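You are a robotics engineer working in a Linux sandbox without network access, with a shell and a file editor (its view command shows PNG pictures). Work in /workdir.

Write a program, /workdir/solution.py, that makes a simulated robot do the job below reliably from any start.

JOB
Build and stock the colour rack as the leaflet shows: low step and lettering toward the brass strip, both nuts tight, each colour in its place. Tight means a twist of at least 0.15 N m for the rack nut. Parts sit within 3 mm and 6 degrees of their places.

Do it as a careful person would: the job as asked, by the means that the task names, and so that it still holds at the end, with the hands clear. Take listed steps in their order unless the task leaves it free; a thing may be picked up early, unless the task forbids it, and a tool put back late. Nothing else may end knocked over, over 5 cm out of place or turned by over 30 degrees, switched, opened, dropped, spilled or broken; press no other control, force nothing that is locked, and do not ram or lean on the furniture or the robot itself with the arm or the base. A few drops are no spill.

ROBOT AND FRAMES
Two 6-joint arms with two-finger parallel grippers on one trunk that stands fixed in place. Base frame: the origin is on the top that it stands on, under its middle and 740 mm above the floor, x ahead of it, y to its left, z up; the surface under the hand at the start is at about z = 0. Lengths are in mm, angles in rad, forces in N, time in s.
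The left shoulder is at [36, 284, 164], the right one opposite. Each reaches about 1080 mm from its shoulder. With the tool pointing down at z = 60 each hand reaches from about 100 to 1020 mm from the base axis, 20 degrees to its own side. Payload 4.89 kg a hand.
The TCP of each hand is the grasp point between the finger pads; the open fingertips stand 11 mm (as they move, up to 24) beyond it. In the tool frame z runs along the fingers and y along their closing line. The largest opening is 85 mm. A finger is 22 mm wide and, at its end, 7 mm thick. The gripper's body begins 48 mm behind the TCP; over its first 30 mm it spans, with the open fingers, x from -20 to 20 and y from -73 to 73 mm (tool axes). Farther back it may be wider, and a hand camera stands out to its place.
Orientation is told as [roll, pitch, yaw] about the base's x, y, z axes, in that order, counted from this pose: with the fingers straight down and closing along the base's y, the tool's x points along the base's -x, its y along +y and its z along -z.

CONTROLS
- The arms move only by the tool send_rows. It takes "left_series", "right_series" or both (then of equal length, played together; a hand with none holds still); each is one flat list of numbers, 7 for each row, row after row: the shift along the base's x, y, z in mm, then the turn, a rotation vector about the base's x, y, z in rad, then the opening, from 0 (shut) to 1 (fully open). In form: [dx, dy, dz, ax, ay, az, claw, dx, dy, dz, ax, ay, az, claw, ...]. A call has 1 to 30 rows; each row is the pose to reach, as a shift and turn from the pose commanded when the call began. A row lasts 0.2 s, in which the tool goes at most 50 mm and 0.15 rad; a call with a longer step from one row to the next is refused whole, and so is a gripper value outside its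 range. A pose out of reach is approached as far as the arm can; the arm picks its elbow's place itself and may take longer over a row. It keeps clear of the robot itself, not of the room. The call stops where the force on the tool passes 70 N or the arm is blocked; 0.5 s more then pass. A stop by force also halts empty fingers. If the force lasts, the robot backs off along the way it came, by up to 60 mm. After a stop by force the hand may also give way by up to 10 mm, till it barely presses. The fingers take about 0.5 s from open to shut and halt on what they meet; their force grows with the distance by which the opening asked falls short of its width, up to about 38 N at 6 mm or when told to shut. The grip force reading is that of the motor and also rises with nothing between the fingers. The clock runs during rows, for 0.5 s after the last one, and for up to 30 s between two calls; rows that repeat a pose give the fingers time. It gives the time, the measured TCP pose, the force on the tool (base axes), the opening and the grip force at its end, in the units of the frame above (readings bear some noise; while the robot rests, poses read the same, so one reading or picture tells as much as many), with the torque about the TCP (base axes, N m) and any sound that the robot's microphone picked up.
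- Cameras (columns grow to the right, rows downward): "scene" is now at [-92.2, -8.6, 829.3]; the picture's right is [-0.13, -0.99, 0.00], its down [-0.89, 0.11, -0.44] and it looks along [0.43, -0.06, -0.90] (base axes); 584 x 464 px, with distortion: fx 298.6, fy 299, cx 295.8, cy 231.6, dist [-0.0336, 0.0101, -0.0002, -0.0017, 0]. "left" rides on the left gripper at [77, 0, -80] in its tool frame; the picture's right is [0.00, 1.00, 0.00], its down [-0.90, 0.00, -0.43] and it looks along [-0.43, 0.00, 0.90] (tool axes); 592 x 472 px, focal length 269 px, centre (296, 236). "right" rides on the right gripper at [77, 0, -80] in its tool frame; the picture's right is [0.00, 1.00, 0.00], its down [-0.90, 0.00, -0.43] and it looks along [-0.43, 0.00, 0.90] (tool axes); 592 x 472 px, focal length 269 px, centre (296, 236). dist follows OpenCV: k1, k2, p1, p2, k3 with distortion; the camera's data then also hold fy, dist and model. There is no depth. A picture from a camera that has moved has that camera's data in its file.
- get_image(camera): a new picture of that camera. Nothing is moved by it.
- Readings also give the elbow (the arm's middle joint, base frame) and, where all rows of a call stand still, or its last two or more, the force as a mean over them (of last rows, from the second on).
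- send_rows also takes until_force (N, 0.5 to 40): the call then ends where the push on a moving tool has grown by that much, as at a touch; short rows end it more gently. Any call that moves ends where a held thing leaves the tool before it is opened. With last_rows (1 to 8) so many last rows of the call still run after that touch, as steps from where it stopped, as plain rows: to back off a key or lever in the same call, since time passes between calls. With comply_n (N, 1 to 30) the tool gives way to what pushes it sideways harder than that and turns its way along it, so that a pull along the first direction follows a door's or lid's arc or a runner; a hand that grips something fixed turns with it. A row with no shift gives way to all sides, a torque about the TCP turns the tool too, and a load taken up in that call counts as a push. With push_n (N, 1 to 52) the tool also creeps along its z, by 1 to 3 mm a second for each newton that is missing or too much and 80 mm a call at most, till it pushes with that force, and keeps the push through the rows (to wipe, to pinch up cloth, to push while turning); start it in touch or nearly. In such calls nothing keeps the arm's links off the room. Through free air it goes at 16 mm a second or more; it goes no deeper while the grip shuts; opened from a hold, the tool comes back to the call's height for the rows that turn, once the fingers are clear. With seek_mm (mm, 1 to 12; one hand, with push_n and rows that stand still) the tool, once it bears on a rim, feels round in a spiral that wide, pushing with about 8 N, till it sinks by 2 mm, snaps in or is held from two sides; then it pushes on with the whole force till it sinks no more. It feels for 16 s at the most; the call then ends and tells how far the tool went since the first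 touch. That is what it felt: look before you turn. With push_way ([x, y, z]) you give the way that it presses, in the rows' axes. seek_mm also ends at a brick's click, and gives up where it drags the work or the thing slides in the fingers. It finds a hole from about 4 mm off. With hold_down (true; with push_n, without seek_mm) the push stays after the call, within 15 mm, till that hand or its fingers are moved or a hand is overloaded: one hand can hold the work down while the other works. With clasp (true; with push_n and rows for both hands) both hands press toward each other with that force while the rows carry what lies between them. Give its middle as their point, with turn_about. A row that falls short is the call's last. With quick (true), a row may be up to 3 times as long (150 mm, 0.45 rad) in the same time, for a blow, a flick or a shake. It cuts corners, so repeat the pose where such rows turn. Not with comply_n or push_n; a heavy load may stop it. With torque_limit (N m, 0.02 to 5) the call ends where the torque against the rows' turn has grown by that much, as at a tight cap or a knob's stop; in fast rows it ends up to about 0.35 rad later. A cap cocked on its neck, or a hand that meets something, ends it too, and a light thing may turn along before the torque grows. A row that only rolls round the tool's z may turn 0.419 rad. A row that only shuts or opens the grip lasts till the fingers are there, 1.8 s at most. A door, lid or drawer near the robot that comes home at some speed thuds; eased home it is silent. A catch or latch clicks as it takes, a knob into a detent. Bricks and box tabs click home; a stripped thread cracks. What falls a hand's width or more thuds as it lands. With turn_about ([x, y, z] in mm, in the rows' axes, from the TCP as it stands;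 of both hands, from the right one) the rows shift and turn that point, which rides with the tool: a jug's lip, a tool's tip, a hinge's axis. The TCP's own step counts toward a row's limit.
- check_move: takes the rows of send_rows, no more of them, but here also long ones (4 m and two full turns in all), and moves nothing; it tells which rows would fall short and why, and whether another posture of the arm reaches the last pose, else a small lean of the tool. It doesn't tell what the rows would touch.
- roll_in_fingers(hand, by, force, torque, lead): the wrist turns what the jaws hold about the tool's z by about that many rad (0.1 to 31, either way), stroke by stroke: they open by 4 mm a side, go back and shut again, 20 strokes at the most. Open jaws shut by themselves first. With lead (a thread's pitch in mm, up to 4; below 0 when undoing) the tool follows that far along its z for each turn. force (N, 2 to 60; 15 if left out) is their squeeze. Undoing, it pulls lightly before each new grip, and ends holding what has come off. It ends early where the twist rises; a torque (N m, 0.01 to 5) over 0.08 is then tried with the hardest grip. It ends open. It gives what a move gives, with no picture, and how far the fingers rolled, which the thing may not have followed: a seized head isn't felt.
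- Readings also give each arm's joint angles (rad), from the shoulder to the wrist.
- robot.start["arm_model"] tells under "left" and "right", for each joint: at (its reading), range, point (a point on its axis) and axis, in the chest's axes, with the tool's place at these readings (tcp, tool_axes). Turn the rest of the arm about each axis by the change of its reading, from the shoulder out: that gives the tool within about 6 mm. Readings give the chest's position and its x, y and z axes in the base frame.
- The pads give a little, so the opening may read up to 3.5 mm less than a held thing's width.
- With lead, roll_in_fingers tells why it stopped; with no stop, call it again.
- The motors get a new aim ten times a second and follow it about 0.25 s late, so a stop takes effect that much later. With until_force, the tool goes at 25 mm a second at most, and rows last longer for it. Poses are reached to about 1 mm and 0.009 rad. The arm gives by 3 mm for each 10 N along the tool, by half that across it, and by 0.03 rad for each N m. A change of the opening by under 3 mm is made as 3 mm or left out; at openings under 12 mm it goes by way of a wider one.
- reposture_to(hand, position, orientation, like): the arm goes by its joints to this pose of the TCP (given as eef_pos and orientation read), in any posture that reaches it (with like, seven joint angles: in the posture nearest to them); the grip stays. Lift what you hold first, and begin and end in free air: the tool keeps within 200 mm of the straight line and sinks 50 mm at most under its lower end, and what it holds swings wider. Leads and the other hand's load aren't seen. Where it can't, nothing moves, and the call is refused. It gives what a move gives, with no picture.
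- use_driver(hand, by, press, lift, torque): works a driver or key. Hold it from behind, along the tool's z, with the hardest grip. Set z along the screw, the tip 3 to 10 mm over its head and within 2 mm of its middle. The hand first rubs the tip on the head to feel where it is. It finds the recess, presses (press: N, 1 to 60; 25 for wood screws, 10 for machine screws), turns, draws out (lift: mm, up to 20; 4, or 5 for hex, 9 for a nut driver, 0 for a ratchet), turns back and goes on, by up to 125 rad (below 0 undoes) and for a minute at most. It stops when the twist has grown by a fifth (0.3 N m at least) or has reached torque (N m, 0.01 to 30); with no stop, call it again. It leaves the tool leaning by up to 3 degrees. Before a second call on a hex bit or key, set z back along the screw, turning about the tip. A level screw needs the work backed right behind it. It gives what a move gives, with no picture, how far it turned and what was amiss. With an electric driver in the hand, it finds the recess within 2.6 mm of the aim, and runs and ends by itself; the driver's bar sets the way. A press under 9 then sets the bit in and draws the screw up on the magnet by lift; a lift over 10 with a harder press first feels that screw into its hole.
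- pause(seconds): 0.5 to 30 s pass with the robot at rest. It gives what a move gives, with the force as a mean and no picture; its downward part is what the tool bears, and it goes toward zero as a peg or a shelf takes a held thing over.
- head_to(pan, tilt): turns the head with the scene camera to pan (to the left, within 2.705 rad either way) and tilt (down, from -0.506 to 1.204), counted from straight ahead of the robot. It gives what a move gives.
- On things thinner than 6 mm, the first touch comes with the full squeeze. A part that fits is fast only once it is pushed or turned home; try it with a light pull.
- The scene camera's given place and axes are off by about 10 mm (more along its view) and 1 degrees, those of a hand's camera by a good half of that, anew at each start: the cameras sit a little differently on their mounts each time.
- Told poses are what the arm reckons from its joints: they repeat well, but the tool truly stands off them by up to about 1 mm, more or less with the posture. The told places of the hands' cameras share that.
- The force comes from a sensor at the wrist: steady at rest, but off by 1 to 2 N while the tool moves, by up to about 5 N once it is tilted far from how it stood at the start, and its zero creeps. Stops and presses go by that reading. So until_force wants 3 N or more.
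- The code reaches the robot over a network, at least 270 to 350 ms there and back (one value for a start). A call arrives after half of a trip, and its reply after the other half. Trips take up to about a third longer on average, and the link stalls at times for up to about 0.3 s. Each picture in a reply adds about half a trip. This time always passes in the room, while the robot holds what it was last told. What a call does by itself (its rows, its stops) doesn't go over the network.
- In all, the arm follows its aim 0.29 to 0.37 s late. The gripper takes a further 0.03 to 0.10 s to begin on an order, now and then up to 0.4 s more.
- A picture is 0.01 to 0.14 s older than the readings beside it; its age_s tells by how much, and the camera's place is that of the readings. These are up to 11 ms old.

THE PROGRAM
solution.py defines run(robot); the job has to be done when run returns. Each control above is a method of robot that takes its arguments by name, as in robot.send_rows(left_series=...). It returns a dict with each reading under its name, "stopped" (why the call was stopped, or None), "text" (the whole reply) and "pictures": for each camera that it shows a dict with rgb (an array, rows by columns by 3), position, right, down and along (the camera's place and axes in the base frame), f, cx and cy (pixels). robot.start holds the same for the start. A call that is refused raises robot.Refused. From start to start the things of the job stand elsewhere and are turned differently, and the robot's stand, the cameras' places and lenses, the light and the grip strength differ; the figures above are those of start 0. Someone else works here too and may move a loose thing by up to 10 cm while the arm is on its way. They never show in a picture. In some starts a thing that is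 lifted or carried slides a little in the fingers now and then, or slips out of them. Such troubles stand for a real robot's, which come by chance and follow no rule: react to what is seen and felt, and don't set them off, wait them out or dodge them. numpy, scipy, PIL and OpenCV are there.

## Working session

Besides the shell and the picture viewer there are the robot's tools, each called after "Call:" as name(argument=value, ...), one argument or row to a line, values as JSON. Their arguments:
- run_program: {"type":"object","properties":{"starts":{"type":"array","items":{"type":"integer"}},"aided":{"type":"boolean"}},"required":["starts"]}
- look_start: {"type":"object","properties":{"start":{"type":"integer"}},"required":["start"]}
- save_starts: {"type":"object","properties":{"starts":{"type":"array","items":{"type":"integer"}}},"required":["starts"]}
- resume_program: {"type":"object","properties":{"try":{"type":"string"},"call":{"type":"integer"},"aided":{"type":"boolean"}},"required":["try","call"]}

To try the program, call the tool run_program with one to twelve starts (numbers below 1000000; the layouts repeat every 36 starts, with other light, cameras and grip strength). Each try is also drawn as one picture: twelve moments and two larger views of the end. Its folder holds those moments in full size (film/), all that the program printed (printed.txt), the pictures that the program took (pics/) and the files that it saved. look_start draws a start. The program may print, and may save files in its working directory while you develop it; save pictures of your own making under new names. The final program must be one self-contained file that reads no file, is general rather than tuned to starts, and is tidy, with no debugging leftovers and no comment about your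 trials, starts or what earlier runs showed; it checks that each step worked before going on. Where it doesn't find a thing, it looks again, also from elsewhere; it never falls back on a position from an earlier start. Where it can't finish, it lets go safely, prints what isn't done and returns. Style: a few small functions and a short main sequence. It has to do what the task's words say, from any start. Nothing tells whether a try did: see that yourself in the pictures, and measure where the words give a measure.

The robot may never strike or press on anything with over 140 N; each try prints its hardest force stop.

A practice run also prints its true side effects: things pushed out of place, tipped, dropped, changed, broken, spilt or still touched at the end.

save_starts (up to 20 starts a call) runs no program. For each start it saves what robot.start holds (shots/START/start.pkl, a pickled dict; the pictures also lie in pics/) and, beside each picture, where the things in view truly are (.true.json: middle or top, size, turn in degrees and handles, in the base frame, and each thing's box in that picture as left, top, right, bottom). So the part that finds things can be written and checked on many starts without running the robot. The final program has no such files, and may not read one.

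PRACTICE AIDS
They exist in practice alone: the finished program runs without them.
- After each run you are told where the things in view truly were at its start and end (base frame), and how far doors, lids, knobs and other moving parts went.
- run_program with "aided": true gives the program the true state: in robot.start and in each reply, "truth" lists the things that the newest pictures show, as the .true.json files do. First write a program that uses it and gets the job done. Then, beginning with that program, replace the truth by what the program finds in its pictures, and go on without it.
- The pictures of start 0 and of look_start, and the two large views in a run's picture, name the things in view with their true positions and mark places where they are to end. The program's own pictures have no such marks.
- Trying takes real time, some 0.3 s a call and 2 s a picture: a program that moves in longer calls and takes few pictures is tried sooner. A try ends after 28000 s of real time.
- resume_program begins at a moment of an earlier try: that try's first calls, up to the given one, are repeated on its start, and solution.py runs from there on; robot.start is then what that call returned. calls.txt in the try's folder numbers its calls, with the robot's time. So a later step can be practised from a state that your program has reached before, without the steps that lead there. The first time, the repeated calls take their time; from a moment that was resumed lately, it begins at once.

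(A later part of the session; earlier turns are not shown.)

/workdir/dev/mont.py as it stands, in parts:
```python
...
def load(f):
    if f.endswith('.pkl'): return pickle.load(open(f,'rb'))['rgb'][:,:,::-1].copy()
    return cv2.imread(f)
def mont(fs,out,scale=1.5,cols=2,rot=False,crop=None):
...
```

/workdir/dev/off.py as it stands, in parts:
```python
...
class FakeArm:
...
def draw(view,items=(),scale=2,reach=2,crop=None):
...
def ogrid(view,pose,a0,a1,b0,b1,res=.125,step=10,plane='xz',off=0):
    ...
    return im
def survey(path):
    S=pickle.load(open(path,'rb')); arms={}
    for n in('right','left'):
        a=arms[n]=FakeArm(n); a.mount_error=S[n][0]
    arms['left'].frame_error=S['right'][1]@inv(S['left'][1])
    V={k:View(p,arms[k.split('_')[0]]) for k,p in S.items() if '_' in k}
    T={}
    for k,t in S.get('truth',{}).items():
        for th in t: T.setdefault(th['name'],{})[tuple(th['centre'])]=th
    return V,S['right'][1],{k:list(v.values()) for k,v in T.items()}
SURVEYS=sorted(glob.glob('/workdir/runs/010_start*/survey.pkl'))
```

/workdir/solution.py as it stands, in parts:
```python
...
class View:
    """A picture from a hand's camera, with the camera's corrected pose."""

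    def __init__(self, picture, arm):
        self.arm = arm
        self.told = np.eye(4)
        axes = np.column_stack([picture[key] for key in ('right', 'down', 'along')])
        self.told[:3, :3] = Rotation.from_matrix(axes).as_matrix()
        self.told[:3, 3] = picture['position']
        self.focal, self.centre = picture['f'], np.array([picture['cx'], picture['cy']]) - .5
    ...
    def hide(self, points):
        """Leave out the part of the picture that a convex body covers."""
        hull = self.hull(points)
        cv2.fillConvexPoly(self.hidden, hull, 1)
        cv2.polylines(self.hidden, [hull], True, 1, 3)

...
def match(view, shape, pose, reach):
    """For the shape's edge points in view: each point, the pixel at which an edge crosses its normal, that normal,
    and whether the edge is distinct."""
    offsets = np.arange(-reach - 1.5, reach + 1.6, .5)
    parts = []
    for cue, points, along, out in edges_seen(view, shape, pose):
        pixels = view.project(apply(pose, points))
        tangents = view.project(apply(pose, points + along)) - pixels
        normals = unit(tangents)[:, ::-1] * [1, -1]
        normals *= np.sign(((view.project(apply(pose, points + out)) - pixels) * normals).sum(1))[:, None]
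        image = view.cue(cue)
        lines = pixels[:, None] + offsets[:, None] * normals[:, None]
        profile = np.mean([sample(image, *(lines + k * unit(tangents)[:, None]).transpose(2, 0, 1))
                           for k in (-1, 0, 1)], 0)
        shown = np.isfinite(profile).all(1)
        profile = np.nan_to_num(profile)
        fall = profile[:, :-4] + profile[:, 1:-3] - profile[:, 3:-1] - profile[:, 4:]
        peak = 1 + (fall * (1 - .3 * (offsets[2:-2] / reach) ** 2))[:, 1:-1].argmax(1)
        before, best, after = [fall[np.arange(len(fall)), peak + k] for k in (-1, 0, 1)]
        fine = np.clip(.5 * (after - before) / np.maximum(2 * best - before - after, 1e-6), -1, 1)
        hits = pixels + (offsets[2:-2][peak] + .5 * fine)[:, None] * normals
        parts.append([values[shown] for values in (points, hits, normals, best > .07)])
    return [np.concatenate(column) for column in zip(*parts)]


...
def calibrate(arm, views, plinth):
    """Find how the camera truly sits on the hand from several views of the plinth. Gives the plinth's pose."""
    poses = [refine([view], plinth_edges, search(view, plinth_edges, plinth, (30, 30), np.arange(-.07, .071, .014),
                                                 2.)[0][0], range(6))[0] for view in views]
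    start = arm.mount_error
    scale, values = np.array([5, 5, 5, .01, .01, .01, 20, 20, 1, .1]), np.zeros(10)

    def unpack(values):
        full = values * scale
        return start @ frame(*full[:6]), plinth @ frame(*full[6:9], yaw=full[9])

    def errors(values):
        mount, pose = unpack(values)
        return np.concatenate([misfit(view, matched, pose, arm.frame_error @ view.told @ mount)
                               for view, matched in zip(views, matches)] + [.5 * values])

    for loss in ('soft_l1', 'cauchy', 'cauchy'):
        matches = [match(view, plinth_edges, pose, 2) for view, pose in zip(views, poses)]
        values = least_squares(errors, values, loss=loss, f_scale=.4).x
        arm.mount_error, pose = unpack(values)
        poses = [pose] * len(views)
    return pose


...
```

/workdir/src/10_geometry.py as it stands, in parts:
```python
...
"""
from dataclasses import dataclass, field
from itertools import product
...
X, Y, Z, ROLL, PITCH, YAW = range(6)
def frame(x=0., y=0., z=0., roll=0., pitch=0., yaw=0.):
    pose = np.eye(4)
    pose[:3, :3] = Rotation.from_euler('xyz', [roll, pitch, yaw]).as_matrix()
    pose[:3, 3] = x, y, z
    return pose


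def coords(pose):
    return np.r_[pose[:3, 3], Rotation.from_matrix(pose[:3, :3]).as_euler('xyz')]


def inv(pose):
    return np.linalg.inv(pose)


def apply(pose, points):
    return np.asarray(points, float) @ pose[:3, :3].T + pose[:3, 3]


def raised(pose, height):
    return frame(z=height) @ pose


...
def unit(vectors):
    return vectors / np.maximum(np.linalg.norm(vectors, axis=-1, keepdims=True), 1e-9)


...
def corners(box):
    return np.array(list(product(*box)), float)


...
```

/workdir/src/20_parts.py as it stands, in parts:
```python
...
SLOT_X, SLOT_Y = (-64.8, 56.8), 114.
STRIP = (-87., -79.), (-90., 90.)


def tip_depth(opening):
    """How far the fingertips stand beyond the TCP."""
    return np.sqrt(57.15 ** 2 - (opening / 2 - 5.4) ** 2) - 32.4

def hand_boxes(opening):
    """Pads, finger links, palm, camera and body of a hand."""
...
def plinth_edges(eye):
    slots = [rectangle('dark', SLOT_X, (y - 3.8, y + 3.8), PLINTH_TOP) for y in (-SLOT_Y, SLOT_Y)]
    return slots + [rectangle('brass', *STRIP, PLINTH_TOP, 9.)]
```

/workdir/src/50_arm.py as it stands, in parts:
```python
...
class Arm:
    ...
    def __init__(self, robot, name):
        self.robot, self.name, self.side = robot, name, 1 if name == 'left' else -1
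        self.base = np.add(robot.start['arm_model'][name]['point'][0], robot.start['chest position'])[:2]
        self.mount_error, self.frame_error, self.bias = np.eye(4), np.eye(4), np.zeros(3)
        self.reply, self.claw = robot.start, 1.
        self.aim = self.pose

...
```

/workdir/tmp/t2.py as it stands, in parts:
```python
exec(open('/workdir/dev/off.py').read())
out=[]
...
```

View /workdir/tmp/m.png

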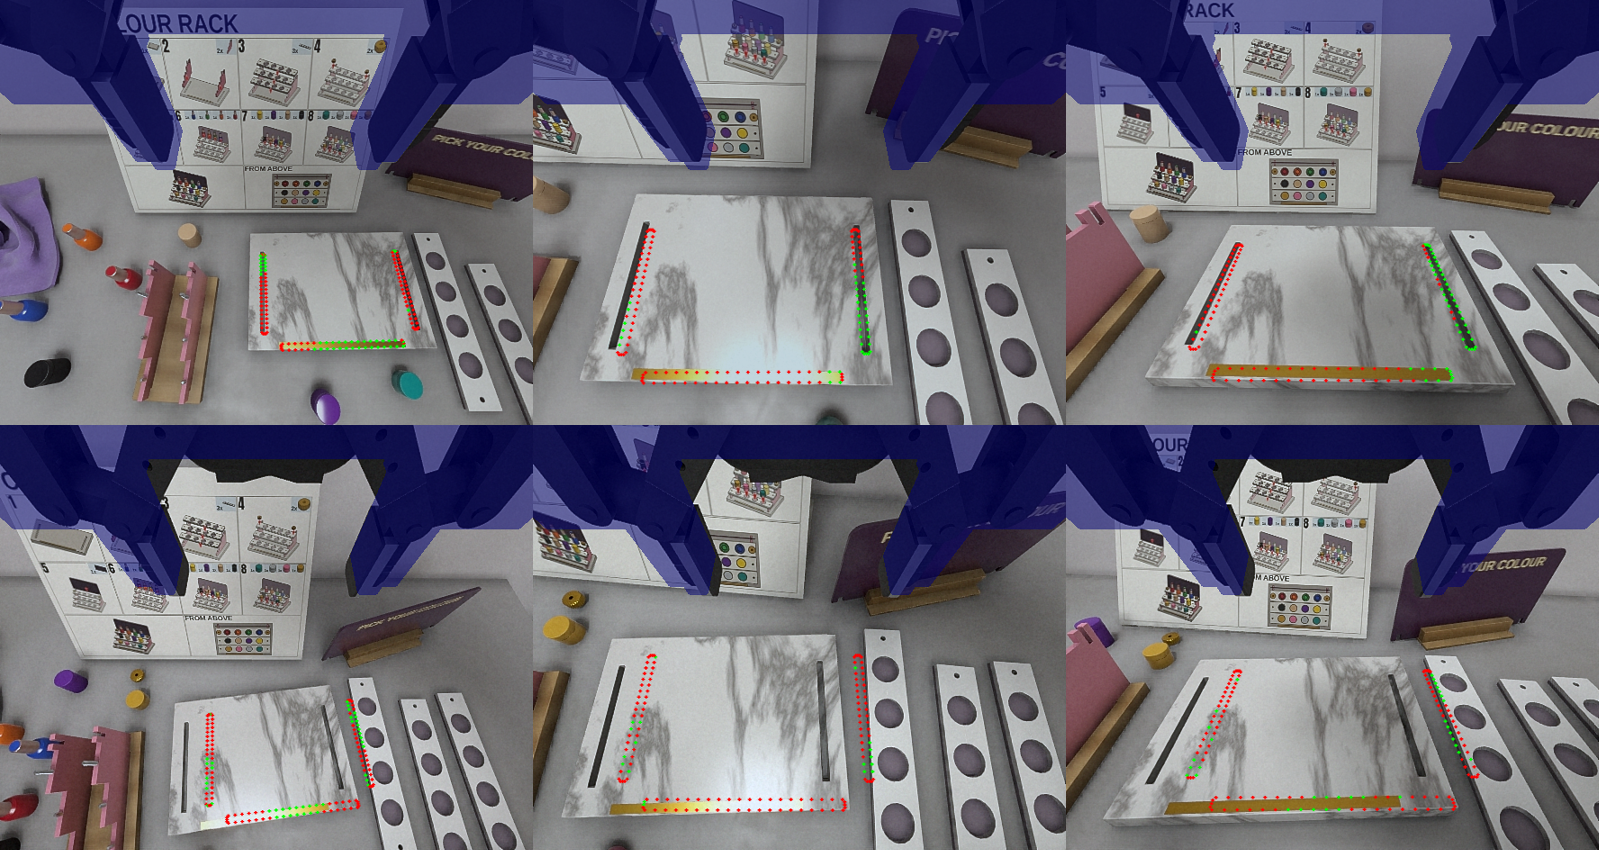

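```bash
cd /workdir
cat > src/30_vision.py <<'E'
# ---------------------------------------------------------------- seeing

MOUNT = np.array([[0, .90345, .4287, -76.9], [1, 0, 0, 0], [0, .4287, -.90345, 80.1], [0, 0, 0, 1]])
SHADES = {'dark': (-.3, -.5, -.2), 'light': (.3, .5, .2), 'black': (-.3, -.5, -.2), 'silver': (-1.7, .3, 2.2)}


def weights(colour):
    """The mix of red, green and blue that sets a colour off from grey."""
    if colour in SHADES:
        return np.float32(SHADES[colour])
    rgb = np.array(colorsys.hsv_to_rgb(COLOURS[colour][0] / 360, COLOURS[colour][1], 1))
    return np.float32(unit(rgb - rgb.mean()) * 1.5)


def likeness(rgb, colour):
    """How much each pixel looks like a colour, from 0 to 1."""
    hue, saturation, value = cv2.split(cv2.cvtColor(np.float32(rgb), cv2.COLOR_RGB2HSV))
    if colour == 'black':
        return np.clip((.55 - value) / .25, 0, 1) * (saturation < .3)
    wanted, strength = COLOURS[colour]
    off = ((hue - wanted + 180) % 360 - 180) / (9 + 2 / strength)
    return np.exp(-off ** 2) * np.interp(saturation / strength, (.3, .75, 1.4, 2.2), (0, 1, 1, 0)).astype(np.float32)


class View:
    """A picture from a hand's camera, with the camera's corrected pose."""

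    def __init__(self, picture, arm):
        self.arm, self.opening = arm, arm.opening
        self.told = np.eye(4)
        axes = np.column_stack([picture[key] for key in ('right', 'down', 'along')])
        self.told[:3, :3] = Rotation.from_matrix(axes).as_matrix()
        self.told[:3, 3] = picture['position']
        self.focal, self.centre = picture['f'], np.array([picture['cx'], picture['cy']]) - .5
        self.rgb = np.asarray(picture['rgb'], np.float32)
        self.hide_hand()
        pixels = self.rgb[self.hidden == 0][::7]
        self.rgb /= np.median(pixels[np.ptp(pixels, axis=1) < .25 * pixels.max(1)], axis=0) + 1

    @property
    def hand(self):
        return self.arm.frame_error @ self.told @ inv(MOUNT)

    @property
    def camera(self):
        return self.arm.frame_error @ self.told @ self.arm.mount_error

    def project(self, points, camera=None):
        local = apply(inv(self.camera if camera is None else camera), points)
        return local[..., :2] / np.maximum(local[..., 2:], 1) * self.focal + self.centre

    def hide(self, points):
        """Leave out the part of the picture that a convex body covers."""
        hull = cv2.convexHull(np.clip(self.project(points), -3000, 3000).round().astype(np.int32))
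        cv2.fillConvexPoly(self.hidden, hull, 1)
        cv2.polylines(self.hidden, [hull], True, 1, 3)

    def hide_hand(self):
        self.hidden = np.zeros(self.rgb.shape[:2], np.uint8)
        for box in hand_boxes(self.opening)[:-2]:
            self.hide(apply(self.hand, corners(box)))

    def cue(self, colour, strict=False):
        """One number for each pixel, higher on things of that colour; NaN where the picture is hidden."""
        if strict and colour in COLOURS:
            image = likeness(cv2.blur(self.rgb, (3, 3)), colour)
        else:
            image = self.rgb @ weights(colour) * (4 if strict else 1)
        image[self.hidden > 0] = np.nan
        return image


def sample(image, pixels):
    return cv2.remap(image, np.float32(pixels), None, cv2.INTER_LINEAR, borderValue=(np.nan,) * 4)


class Map:
    """What several views show on level planes round a pose."""

    def __init__(self, views, around, span, step=3.):
        self.views, self.around, self.step, self.rays = views, around, step, {}
        self.axes = [np.arange(-half, half + 1, step) for half in span]

    def layer(self, images, z):
        """The images as they fall on the plane at height z, the nearer views counting more."""
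        grid = np.stack(np.meshgrid(*self.axes, z, indexing='ij'), -1)[:, :, 0]
        total = count = 0
        for view, image in zip(self.views, images):
            to_camera = inv(view.camera) @ self.around
            x, y, depth = cv2.split(cv2.transform(np.float32(grid), to_camera[:3]))
            scale = np.float32(view.focal) / np.maximum(depth, 1)
            values = sample(image, cv2.merge([x * scale, y * scale]) + np.float32(view.centre))
            weight = np.isfinite(values) / (x * x + y * y + depth * depth)
            total, count = total + cv2.patchNaNs(values, 0) * weight, count + weight
        return np.float32(total / np.where(count > 1e-6, count, np.nan))

    def search(self, probes, turns=(0.,), count=1):
        """The poses at which a part's probes show best, each with a score of up to 1. A probe is a colour, points
        that should have it, and as many points nearby that should not."""
        margin = int(max(np.linalg.norm(outer[:, :2], axis=1).max() for _, _, outer in probes) / self.step) + 3
        rows, columns = map(len, self.axes)
        layers = {}
        for colour in {probe[0] for probe in probes}:
            images = [view.cue(colour, strict=True) for view in self.views]
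            for z in {z for probe in probes if probe[0] == colour for z in np.vstack(probe[1:])[:, 2].round()}:
                layers[colour, z] = np.pad(self.layer(images, z), margin, constant_values=np.nan)

        def window(colour, point):
            i, j = (point[:2] / self.step).round().astype(int) + margin
            return layers[colour, point[2].round()][i:i + rows, j:j + columns]

        best, best_turn = np.full((rows, columns), -1.), np.zeros((rows, columns))
        for turn in turns:
            score = sum(np.clip(cv2.patchNaNs(window(colour, a) - window(colour, b), 0), -1, 1)
                        for colour, *pairs in probes for a, b in zip(*apply(frame(yaw=turn), pairs)))
            score /= sum(len(probe[1]) for probe in probes)
            best_turn[score > best] = turn
            best = np.maximum(best, score)
        found = []
        for _ in range(count):
            i, j = np.unravel_index(best.argmax(), best.shape)
            x, y = self.axes[0][i], self.axes[1][j]
            found.append((self.around @ frame(x, y, yaw=best_turn[i, j]), best[i, j]))
            best[np.hypot(*np.meshgrid(self.axes[0] - x, self.axes[1] - y, indexing='ij')) < 28] = -1
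        return found


def match(view, shape, pose, reach):
    """For the shape's edge points in view: each point, the pixel at which an edge crosses its normal, that normal,
    and whether the edge is distinct."""
    offsets = np.arange(-reach - 1.5, reach + 1.6, .5)
    groups = shape(apply(inv(pose), view.camera[:3, 3]))
    images = {colour: view.cue(colour) for colour in {group[0] for group in groups}}
    parts = []
    for colour, points, along, out in groups:
        pixels = view.project(apply(pose, points))
        tangents = unit(view.project(apply(pose, points + along)) - pixels)
        normals = tangents[:, ::-1] * [1, -1]
        normals *= np.sign(((view.project(apply(pose, points + out)) - pixels) * normals).sum(1))[:, None]
        lines = pixels[:, None] + offsets[:, None] * normals[:, None]
        profile = np.mean([sample(images[colour], lines + k * tangents[:, None]) for k in (-1, 0, 1)], 0)
        shown = np.isfinite(profile).all(1)
        profile = np.nan_to_num(profile)
        fall = profile[:, :-4] + profile[:, 1:-3] - profile[:, 3:-1] - profile[:, 4:]
        peak = 1 + (fall * (1 - .3 * (offsets[2:-2] / reach) ** 2))[:, 1:-1].argmax(1)
        before, best, after = [fall[np.arange(len(fall)), peak + k] for k in (-1, 0, 1)]
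        fine = np.clip(.5 * (after - before) / np.maximum(2 * best - before - after, 1e-6), -1, 1)
        hits = pixels + (offsets[2:-2][peak] + .5 * fine)[:, None] * normals
        parts.append([values[shown] for values in (points, hits, normals, best > .07)])
    return [np.concatenate(column) for column in zip(*parts)]


def misfit(view, matched, pose, camera=None):
    points, hits, normals, distinct = matched
    return ((view.project(apply(pose, points), camera) - hits) * normals).sum(1) * distinct


def agreement(views, shape, pose):
    """The share of a shape's edges in view that the pictures show where the pose puts them."""
    matches = [match(view, shape, pose, 2) for view in views]
    agree = np.concatenate([(abs(misfit(view, matched, pose)) < 1) & matched[3]
                            for view, matched in zip(views, matches)])
    return agree.sum() / max(len(agree), 16)


def refine(views, shape, pose, slack=(5, 5, 0, 0, 0, .1), reaches=(6, 3, 2)):
    """Fit a shape's edges to pictures; slack is how far the pose may be off in each of its own six coordinates."""
    free = np.flatnonzero(slack)
    scale, step = np.eye(6)[:, free] * np.array(slack)[free], np.zeros(len(free))

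    def moved(values):
        return pose @ frame(*scale @ values)

    for reach in reaches:
        matches = [match(view, shape, moved(step), reach) for view in views]
        step = least_squares(lambda values: np.concatenate(
            [misfit(view, matched, moved(values)) for view, matched in zip(views, matches)] + [.3 * values]),
            step, loss='cauchy', f_scale=.2 * reach, max_nfev=15).x
    return moved(step)


def spot_plinth(view, around, span, turn):
    """The plinth's pose as one view shows it, with a camera that may sit well off its told place."""
    found = [Map([view], raised(around, z), span).search(PLINTH_PROBES, np.arange(-turn, turn, .03))[0]
             for z in range(-28, 29, 7)]
    return refine([view], plinth_edges, max(found, key=lambda item: item[1])[0], (5, 5, 5, .03, .03, .1))


def calibrate(arm, views, plinth):
    """Find how the camera truly sits on the hand from several views of the plinth. Gives the plinth's pose."""
    poses = [spot_plinth(view, plinth, (140, 170), .09) for view in views]
    start, plinth = arm.mount_error, frame(*plinth[:2, 3], yaw=coords(plinth)[YAW])
    scale, values = np.array([8, 8, 8, .012, .012, .012, 20, 20, 1, .1]), np.zeros(10)

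    def unpack(values):
        full = values * scale
        return start @ frame(*full[:6]), plinth @ frame(*full[6:9], yaw=full[9])

    def errors(values):
        mount, pose = unpack(values)
        return np.concatenate([misfit(view, matched, pose, arm.frame_error @ view.told @ mount)
                               for view, matched in zip(views, matches)] + [.5 * values])

    for loss in ('soft_l1', 'cauchy', 'cauchy'):
        matches = [match(view, plinth_edges, pose, 2) for view, pose in zip(views, poses)]
        values = least_squares(errors, values, loss=loss, f_scale=.4).x
        arm.mount_error, pose = unpack(values)
        poses = [pose] * len(views)
    return pose


E
sed -i 's/^from dataclasses import dataclass, field/import colorsys\nfrom dataclasses import dataclass, field/' src/10_geometry.py
python3 - <<'E'
s=open('/workdir/src/20_parts.py').read()
s=s.replace("STRIP = (-87., -79.), (-90., 90.)\n","""STRIP = (-87., -79.), (-90., 90.)
COLOURS = {'red': (356, .72), 'orange': (20, .78), 'green': (124, .56), 'blue': (226, .65),
           'black': (0, 0), 'beige': (31, .35), 'purple': (273, .66), 'yellow': (50, .83),
           'gold': (43, .72), 'pink': (333, .42), 'silver': (215, .09), 'teal': (180, .8),
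           'brass': (42, .78), 'rose': (350, .38), 'plum': (302, .32)}
""")
s+='''def probes_of(groups, offset=3., stride=1):
    """Pairs of points just inside and just outside a shape's edges."""
    return [(colour, (points - offset * out)[::stride], (points + offset * out)[::stride])
            for colour, points, _, out in groups]


PLINTH_PROBES = probes_of(plinth_edges(None), stride=2)


'''
open('/workdir/src/20_parts.py','w').write(s)
s=open('/workdir/dev/off.py').read()
s=s[:s.index('def survey(path)')]+'''def survey(path):
    S=pickle.load(open(path,'rb')); arms={n:FakeArm(n) for n in('right','left')}
    V={k:View(p,arms[k.split('_')[0]]) for k,p in S.items() if '_' in k}
    cp=path.replace('survey.pkl','cal2.pkl')
    if not os.path.exists(cp):
        P=spot_plinth(V['right_E'],frame(400,-100),(280,450),.5); C={}
        for n in arms:
            W=[v for k,v in V.items() if k.startswith(n+'_c')]
            Q=calibrate(arms[n],W,P); C[n]=(arms[n].mount_error,Q,[round(agreement([w],plinth_edges,Q),2) for w in W])
        pickle.dump(C,open(cp,'wb'))
    C=pickle.load(open(cp,'rb'))
    for n in arms: arms[n].mount_error=C[n][0]; arms[n].C=C[n]
    arms['left'].frame_error=C['right'][1]@inv(C['left'][1])
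    for v in V.values(): v.hide_hand()
    T={}
    for k,t in S.get('truth',{}).items():
        for th in t: T.setdefault(th['name'],{})[tuple(th['centre'])]=th
    return V,C['right'][1],{k:list(v.values()) for k,v in T.items()}
SURVEYS=sorted(glob.glob('/workdir/runs/010_start*/survey.pkl'))
'''
open('/workdir/dev/off.py','w').write(s)
E
cat > tmp/t.py <<'E'
exec(open('/workdir/dev/off.py').read())
out=[]
for f in SURVEYS:
    t=time.time(); V,P,T=survey(f); print(f[-20:],T['marble plinth'][0]['centre'],'%.1fs'%(time.time()-t))
    for n in('right','left'):
        v=V[n+'_c1']; m,Q,ag=v.arm.C; print('  ',coords(m),coords(Q)[[0,1,2,5]],np.array(ag))
        out.append(ogrid(v,v.hand,-16,16,-20,10,res=.16,step=5,plane='xz',off=42.5))
mont(out,'tmp/m.png',1,6)
E
python3 tmp/t.py
```

```text
10_start1/survey.pkl [402.0, -186.0, 9.0] 3.6s
   [ 1.563  0.557 11.509 -0.013 -0.    -0.003] [ 399.7   -186.981    0.071    0.01 ] [0.88 0.87 0.98 0.86 0.88]
   [-0.04   5.763  0.676 -0.008 -0.003  0.006] [ 399.61  -186.13     0.384    0.009] [0.88 0.82 0.99 0.89 0.8 ]
10_start3/survey.pkl [378.0, -111.0, 9.0] 3.6s
   [-0.59   4.476 14.011  0.015 -0.001 -0.004] [ 377.808 -110.84     0.746   -0.065] [0.93 0.9  1.   0.89 0.83]
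   [ 4.522 -3.335 -6.446  0.007  0.004  0.006] [ 375.803 -112.252   -0.948   -0.066] [0.91 0.81 0.96 0.83 0.89]
10_start4/survey.pkl [417.0, -168.0, 9.0] 3.6s
   [-1.632 -3.892  0.565 -0.005 -0.006 -0.01 ] [ 415.416 -167.131    0.769   -0.062] [0.91 0.87 1.   0.86 0.87]
   [-4.707  2.16   0.973 -0.     0.003 -0.013] [ 416.274 -168.044    0.472   -0.065] [0.84 0.86 0.96 0.88 0.89]
10_start5/survey.pkl [413.0, -69.0, 9.0] 3.6s
   [-2.711 -3.698  2.106  0.    -0.006  0.003] [410.941 -69.358   0.038   0.082] [0.89 0.78 0.99 0.76 0.87]
   [ 1.861  2.134 -2.929  0.006  0.017 -0.006] [411.422 -69.857   0.153   0.081] [0.86 0.88 0.99 0.84 0.89]
10_start6/survey.pkl [330.0, -71.0, 9.0] 3.6s
   [  1.77    1.222 -16.982  -0.003  -0.008  -0.002] [329.894 -70.968   0.286   0.117] [0.83 0.88 1.   0.86 0.88]
   [ 5.815 -0.271 -2.32   0.009 -0.001 -0.004] [329.007 -71.763   0.807   0.12 ] [0.88 0.86 0.99 0.89 0.81]
10_start8/survey.pkl [406.0, -254.0, 9.0] 4.1s
   [ 0.66  -1.419  0.263  0.002 -0.005 -0.007] [ 405.146 -254.035    0.461   -0.056] [0.88 0.88 0.94 0.86 0.84]
   [ 8.122 -2.673 -5.327  0.006 -0.008  0.001] [ 405.388 -254.076    0.419   -0.055] [0.9  0.87 1.   0.87 0.88]
```

View /workdir/tmp/m.png

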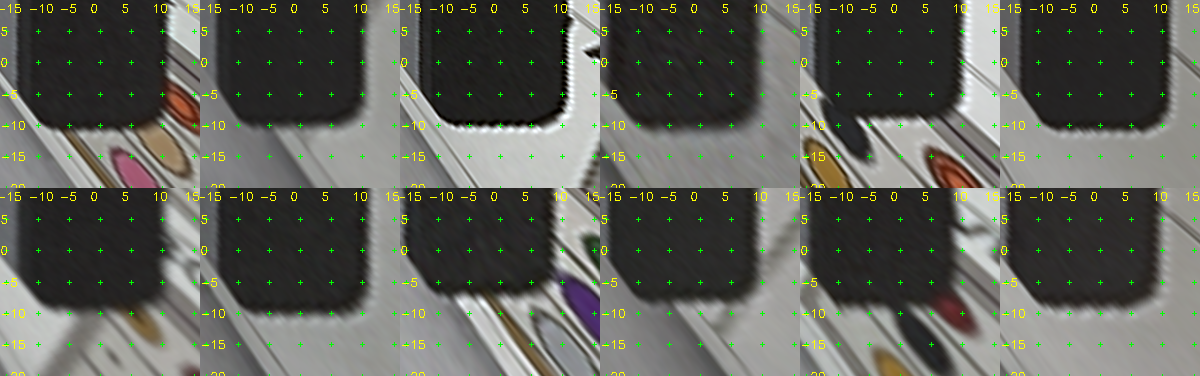

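```bash
cd /workdir && cat > tmp/t.py <<'E'
exec(open('/workdir/dev/off.py').read())
def edge(colour,a,b,out,count=6):
    a,b=np.array(a,float),np.array(b,float)
    return colour,np.linspace(a,b,count),np.tile(unit(b-a),(count,1)),np.tile(out,(count,1))
def fingers(eye,y=43.1):
    return [g for s in(-1,1) for g in (edge('dark',(-6,s*y,-11),(6,s*y,-11),(0,0,-1)),edge('dark',(11,s*y,-5),(11,s*y,22),(1,0,0),8),
        edge('dark',(-11,s*(y+7.5),-6),(-11,s*(y+7.5),-5),(0,s,0),1))[:2]]
ims=[]
for f in SURVEYS:
    V,P,T=survey(f)
    for n in('right','left'):
        r=[]
        for k in('_c1','_c3','_s0','_s3'):
            if n+k not in V: continue
            v=V[n+k]; v.hidden[:]=0
            q=refine([v],fingers,v.hand,(3,3,3,0,0,0),(8,4,2)); r.append(np.r_[coords(inv(v.hand)@q)[:3],agreement([v],fingers,q)])
        print(f[-18:-11],n,np.mean(r,0),np.std(r,0), coords(v.arm.C[1])[:3]-T['marble plinth'][0]['centre']+[0,0,9])
    ims.append(draw(v,[(fingers,q)],4,crop=25))
mont(ims[:2],'tmp/m.png',.8,1)
E
python3 tmp/t.py
```

```text
_start1 right [ 0.268 -0.352 -0.357  0.946] [0.023 0.02  0.012 0.074] [-2.3   -0.981  0.071]
_start1 left [-0.134 -0.365  0.179  0.982] [0.028 0.01  0.018 0.018] [-2.39  -0.13   0.384]
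_start3 right [ 0.905  0.004 -0.262  0.973] [0.008 0.01  0.016 0.015] [-0.192  0.16   0.746]
_start3 left [-0.714 -0.228 -0.772  0.964] [0.059 0.029 0.085 0.036] [-2.197 -1.252 -0.948]
_start4 right [1.156 0.402 0.163 0.955] [0.029 0.025 0.03  0.077] [-1.584  0.869  0.769]
_start4 left [ 0.434 -0.423 -0.321  0.964] [0.027 0.01  0.044 0.025] [-0.726 -0.044  0.472]
_start5 right [ 0.239 -0.164  0.498  0.964] [0.029 0.025 0.087 0.044] [-2.059 -0.358  0.038]
_start5 left [ 0.455 -0.374  0.104  0.893] [0.09  0.014 0.026 0.118] [-1.578 -0.857  0.153]
_start6 right [-0.368  0.23   1.591  0.804] [0.015 0.032 0.051 0.157] [-0.106  0.032  0.286]
_start6 left [0.65  0.379 0.336 0.938] [0.007 0.037 0.056 0.064] [-0.993 -0.763  0.807]
_start8 right [ 0.15   0.496 -0.209  0.955] [0.067 0.021 0.038 0.059] [-0.854 -0.035  0.461]
_start8 left [ 0.503  0.129 -0.002  0.991] [0.026 0.011 0.04  0.015] [-0.612 -0.076  0.419]
```

View /workdir/tmp/m.png

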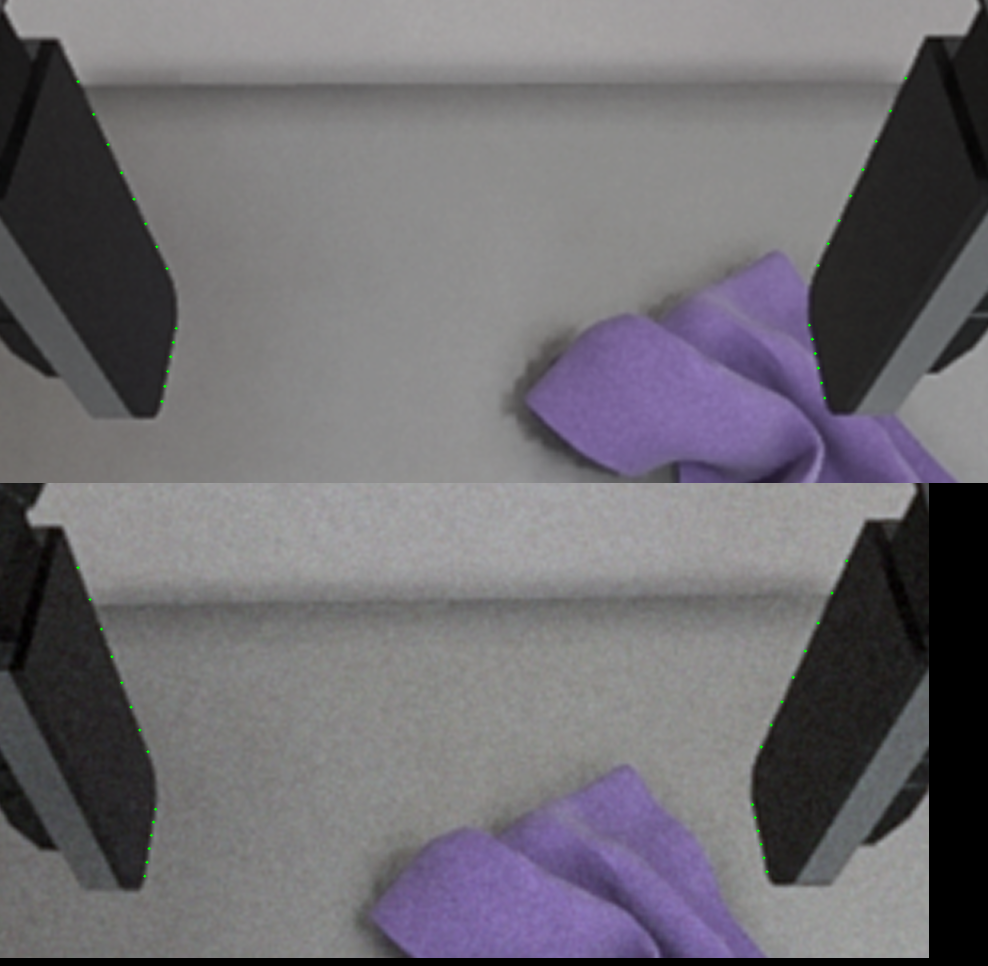

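```bash
cd /workdir && python3 - <<'E'
s=open('src/30_vision.py').read()
s=s.replace('''        self.hide_hand()
        pixels = self.rgb[self.hidden == 0][::7]
''','''        self.hidden = np.zeros(self.rgb.shape[:2], np.uint8)
        pixels = self.rgb[:270:3, ::3].reshape(-1, 3)
''')
s=s.replace('''        self.hidden = np.zeros(self.rgb.shape[:2], np.uint8)
        for box in hand_boxes(self.opening)[:-2]:
            self.hide(apply(self.hand, corners(box)))
''','''        for box in hand_boxes(self.opening)[:-2]:
            self.hide(apply(self.hand, corners(box)))
        return self
''')
old=s[s.index('def calibrate'):]
new='''def calibrate(arm, views, plinth):
    """Find how the camera truly sits on the hand from views of the plinth and the open fingers. Gives the
    plinth's pose."""
    sightings = [(view, plinth_edges, spot_plinth(view, plinth, (140, 170), .09)) for view in views]
    start, plinth = arm.mount_error, frame(*plinth[:2, 3], yaw=coords(plinth)[YAW])
    scale, values = np.array([8, 8, 8, .012, .012, .012, 20, 20, 1, .1]), np.zeros(10)

    def unpack(values):
        full = values * scale
        return start @ frame(*full[:6]), plinth @ frame(*full[6:9], yaw=full[9])

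    def errors(values):
        mount, pose = unpack(values)
        return np.concatenate([misfit(view, matched, pose if shape is plinth_edges else view.hand,
                                      arm.frame_error @ view.told @ mount)
                               for (view, shape, _), matched in zip(sightings, matches)] + [.5 * values])

    for loss, reach in ('soft_l1', 2), ('soft_l1', 5), ('cauchy', 2), ('cauchy', 2):
        matches = [match(*sighting, reach) for sighting in sightings]
        values = least_squares(errors, values, loss=loss, f_scale=.4).x
        arm.mount_error, pose = unpack(values)
        sightings = [(view, plinth_edges, pose) for view in views] + [(view, finger_edges, view.hand) for view in views]
    return pose


'''
open('src/30_vision.py','w').write(s.replace(old,new))
s=open('src/20_parts.py').read()
s=s.replace('def probes_of','''def edge(colour, start, end, out, count):
    start, end = np.array(start, float), np.array(end, float)
    points = np.linspace(start, end, count + 2)[1:-1]
    return colour, points, np.tile(unit(end - start), (count, 1)), np.tile(out, (count, 1))


def finger_edges(eye):
    return [group for y in (-43.1, 43.1) for group in (edge('dark', (-8, y, -11), (8, y, -11), (0, 0, -1), 8),
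                                                       edge('dark', (11.2, y, -7), (11.2, y, 24), (1, 0, 0), 10))]


def probes_of''')
open('src/20_parts.py','w').write(s)
E
rm runs/010*/cal2.pkl; cat > tmp/t.py <<'E'
exec(open('/workdir/dev/off.py').read())
out=[]
for f in SURVEYS:
    V,P,T=survey(f)
    for n in('right','left'):
        v=V[n+'_c1']; m,Q,ag=v.arm.C; h=v.hidden.copy(); v.hidden[:]=0
        q=refine([v],finger_edges,v.hand,(3,3,3,0,0,0)); v.hidden=h
        print(f[-17:-11],coords(Q)[:3]-T['marble plinth'][0]['centre']+[0,0,9],np.array(ag),coords(inv(v.hand)@q)[:3])
    # triangulate discs
    W=[V[k] for k in('right_plan','left_plan','right_c2','left_c2','right_E')]; pts={}
    for col in('teal','pink','purple','yellow','blue','red'):
        A=np.zeros((3,3)); b=np.zeros(3)
        for v in W:
            im=np.nan_to_num(v.cue(col,True)); box=np.zeros_like(v.hidden)
            cv2.fillConvexPoly(box,cv2.convexHull(v.project(apply(P,corners(((125,215),(-60,90),(10,60))))).astype(np.int32)),1)
            n_,lab,st,ce=cv2.connectedComponentsWithStats(np.uint8((im>.3)&(box>0)))
            if n_<2: continue
            c=ce[1+st[1:,4].argmax()]; d=unit(v.camera[:3,:3]@np.r_[(c-v.centre)/v.focal,1]); M=np.eye(3)-np.outer(d,d); A+=M; b+=M@v.camera[:3,3]
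        pts[col]=apply(inv(P),np.linalg.solve(A,b))
    print('   ',*[k+str(p.round(1)) for k,p in pts.items()])
E
python3 tmp/t.py
```

```text
start1 [-2.341 -0.963  0.259] [0.88 0.86 0.97 0.86 0.88] [ 0.056  0.007 -0.048]
start1 [-2.294 -0.087  0.295] [0.88 0.82 0.99 0.88 0.79] [-0.029  0.009  0.037]
    teal[149.8  15.7  27.1] pink[150.3  54.   27. ] purple[159.3  34.9  42.3] yellow[158.9  15.8  42.4] blue[168.1  15.7  57.8] red[168.3  72.8  57.9]
start3 [-0.431  0.183  0.78 ] [0.9  0.88 1.   0.89 0.8 ] [ 0.04  -0.007 -0.041]
start3 [-2.053 -1.234 -0.232] [0.91 0.78 0.98 0.82 0.89] [-0.048 -0.007  0.033]
    teal[148.3  -7.3  25.5] pink[149.2  30.8  25.4] purple[157.5  11.5  41.1] yellow[157.2  -7.7  41.3] blue[166.2  -7.9  56.8] red[167.   49.6  56.9]
start4 [-1.81   0.853  0.424] [0.89 0.86 1.   0.86 0.85] [ 0.036  0.011 -0.034]
start4 [-0.825 -0.028  0.62 ] [0.84 0.86 0.96 0.88 0.89] [-0.017 -0.009  0.009]
    teal[135.    6.9  26.9] pink[132.7  44.9  26.7] purple[143.1  26.6  42.1] yellow[144.    7.3  42.3] blue[152.6   7.9  58.1] red[150.   65.4  57.3]
start5 [-2.061 -0.339 -0.399] [0.89 0.79 0.96 0.79 0.87] [ 0.059  0.022 -0.102]
start5 [-1.612 -0.856  0.017] [0.86 0.88 0.99 0.85 0.89] [-0.052  0.015  0.046]
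    teal[138.3 -11.9  27.2] pink[141.6  26.1  27. ] purple[149.6   6.4  42.2] yellow[148.1 -12.6  42. ] blue[156.3 -13.4  58.2] red[161.1  43.6  58.1]
start6 [ 0.092  0.065 -0.641] [0.83 0.89 0.89 0.88 0.88] [-0.052 -0.055  0.442]
start6 [-1.029 -0.808  0.531] [0.87 0.86 1.   0.89 0.81] [0.007 0.033 0.037]
    teal[169.7 -18.8  28. ] pink[174.2  18.9  28. ] purple[180.8  -1.1  43.5] yellow[178.6 -20.   43.5] blue[187.2 -21.2  59.2] red[194.2  35.5  59. ]
start8 [-0.839 -0.061  0.575] [0.88 0.88 0.94 0.86 0.84] [ 0.062 -0.01  -0.003]
start8 [-0.677 -0.068  0.359] [0.9  0.88 1.   0.86 0.88] [-0.036  0.002  0.028]
    teal[145.7  -6.6  27.6] pink[144.5  31.6  27.1] purple[154.4  13.   42.8] yellow[156.   -6.1  42.3] blue[164.7  -5.7  58. ] red[124.5  45.9  79.8]
```

```bash
cd /workdir && cat > tmp/t.py <<'E'
exec(open('/workdir/dev/off.py').read())
out=[]
PL={'1':(159.3,44.3,0),'3':(157.7,21,-.023),'4':(142.6,36,.05),'5':(150.3,16,-.084),'6':(182,8.4,-.12),'8':(154,22.6,.035)}
for f in SURVEYS:
    V,P,T=survey(f); x,y,a=PL[f[-12]]; Lf=P@frame(x,y,yaw=a); print(coords(Lf)[[0,1,5]])
    if f[-12] in '58':
        Q=Lf@frame(z=42.4,yaw=-np.pi/2)@frame(roll=np.radians(60))
        out.append(ogrid(V['left_s2' if f[-12]=='8' else 'right_E'],Q,-360,160,-70,290,res=.9,step=40,plane='xy'))
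    if f[-12] in '1456':
        Q=Lf@frame(yaw=-np.pi/2)
        out.append(ogrid(V['left_s2'],Q,-20,500,-100,260,res=.9,step=40,plane='xy'))
mont(out,'tmp/m.png',1,3)
E
sed -i "s/V\['left_s2' if f\[-12\]=='8' else 'right_E'\]/V['right_E']/; s/ogrid(V\['left_s2'\],Q,-20/ogrid(V['right_s2'],Q,-20/" tmp/t.py; python3 tmp/t.py
```

```text
[ 558.481 -140.982    0.011]
[ 536.301 -100.126   -0.088]
[ 559.746 -140.049   -0.012]
[559.41  -41.01   -0.002]
[509.862 -41.315  -0.003]
[ 560.185 -240.123   -0.021]
```

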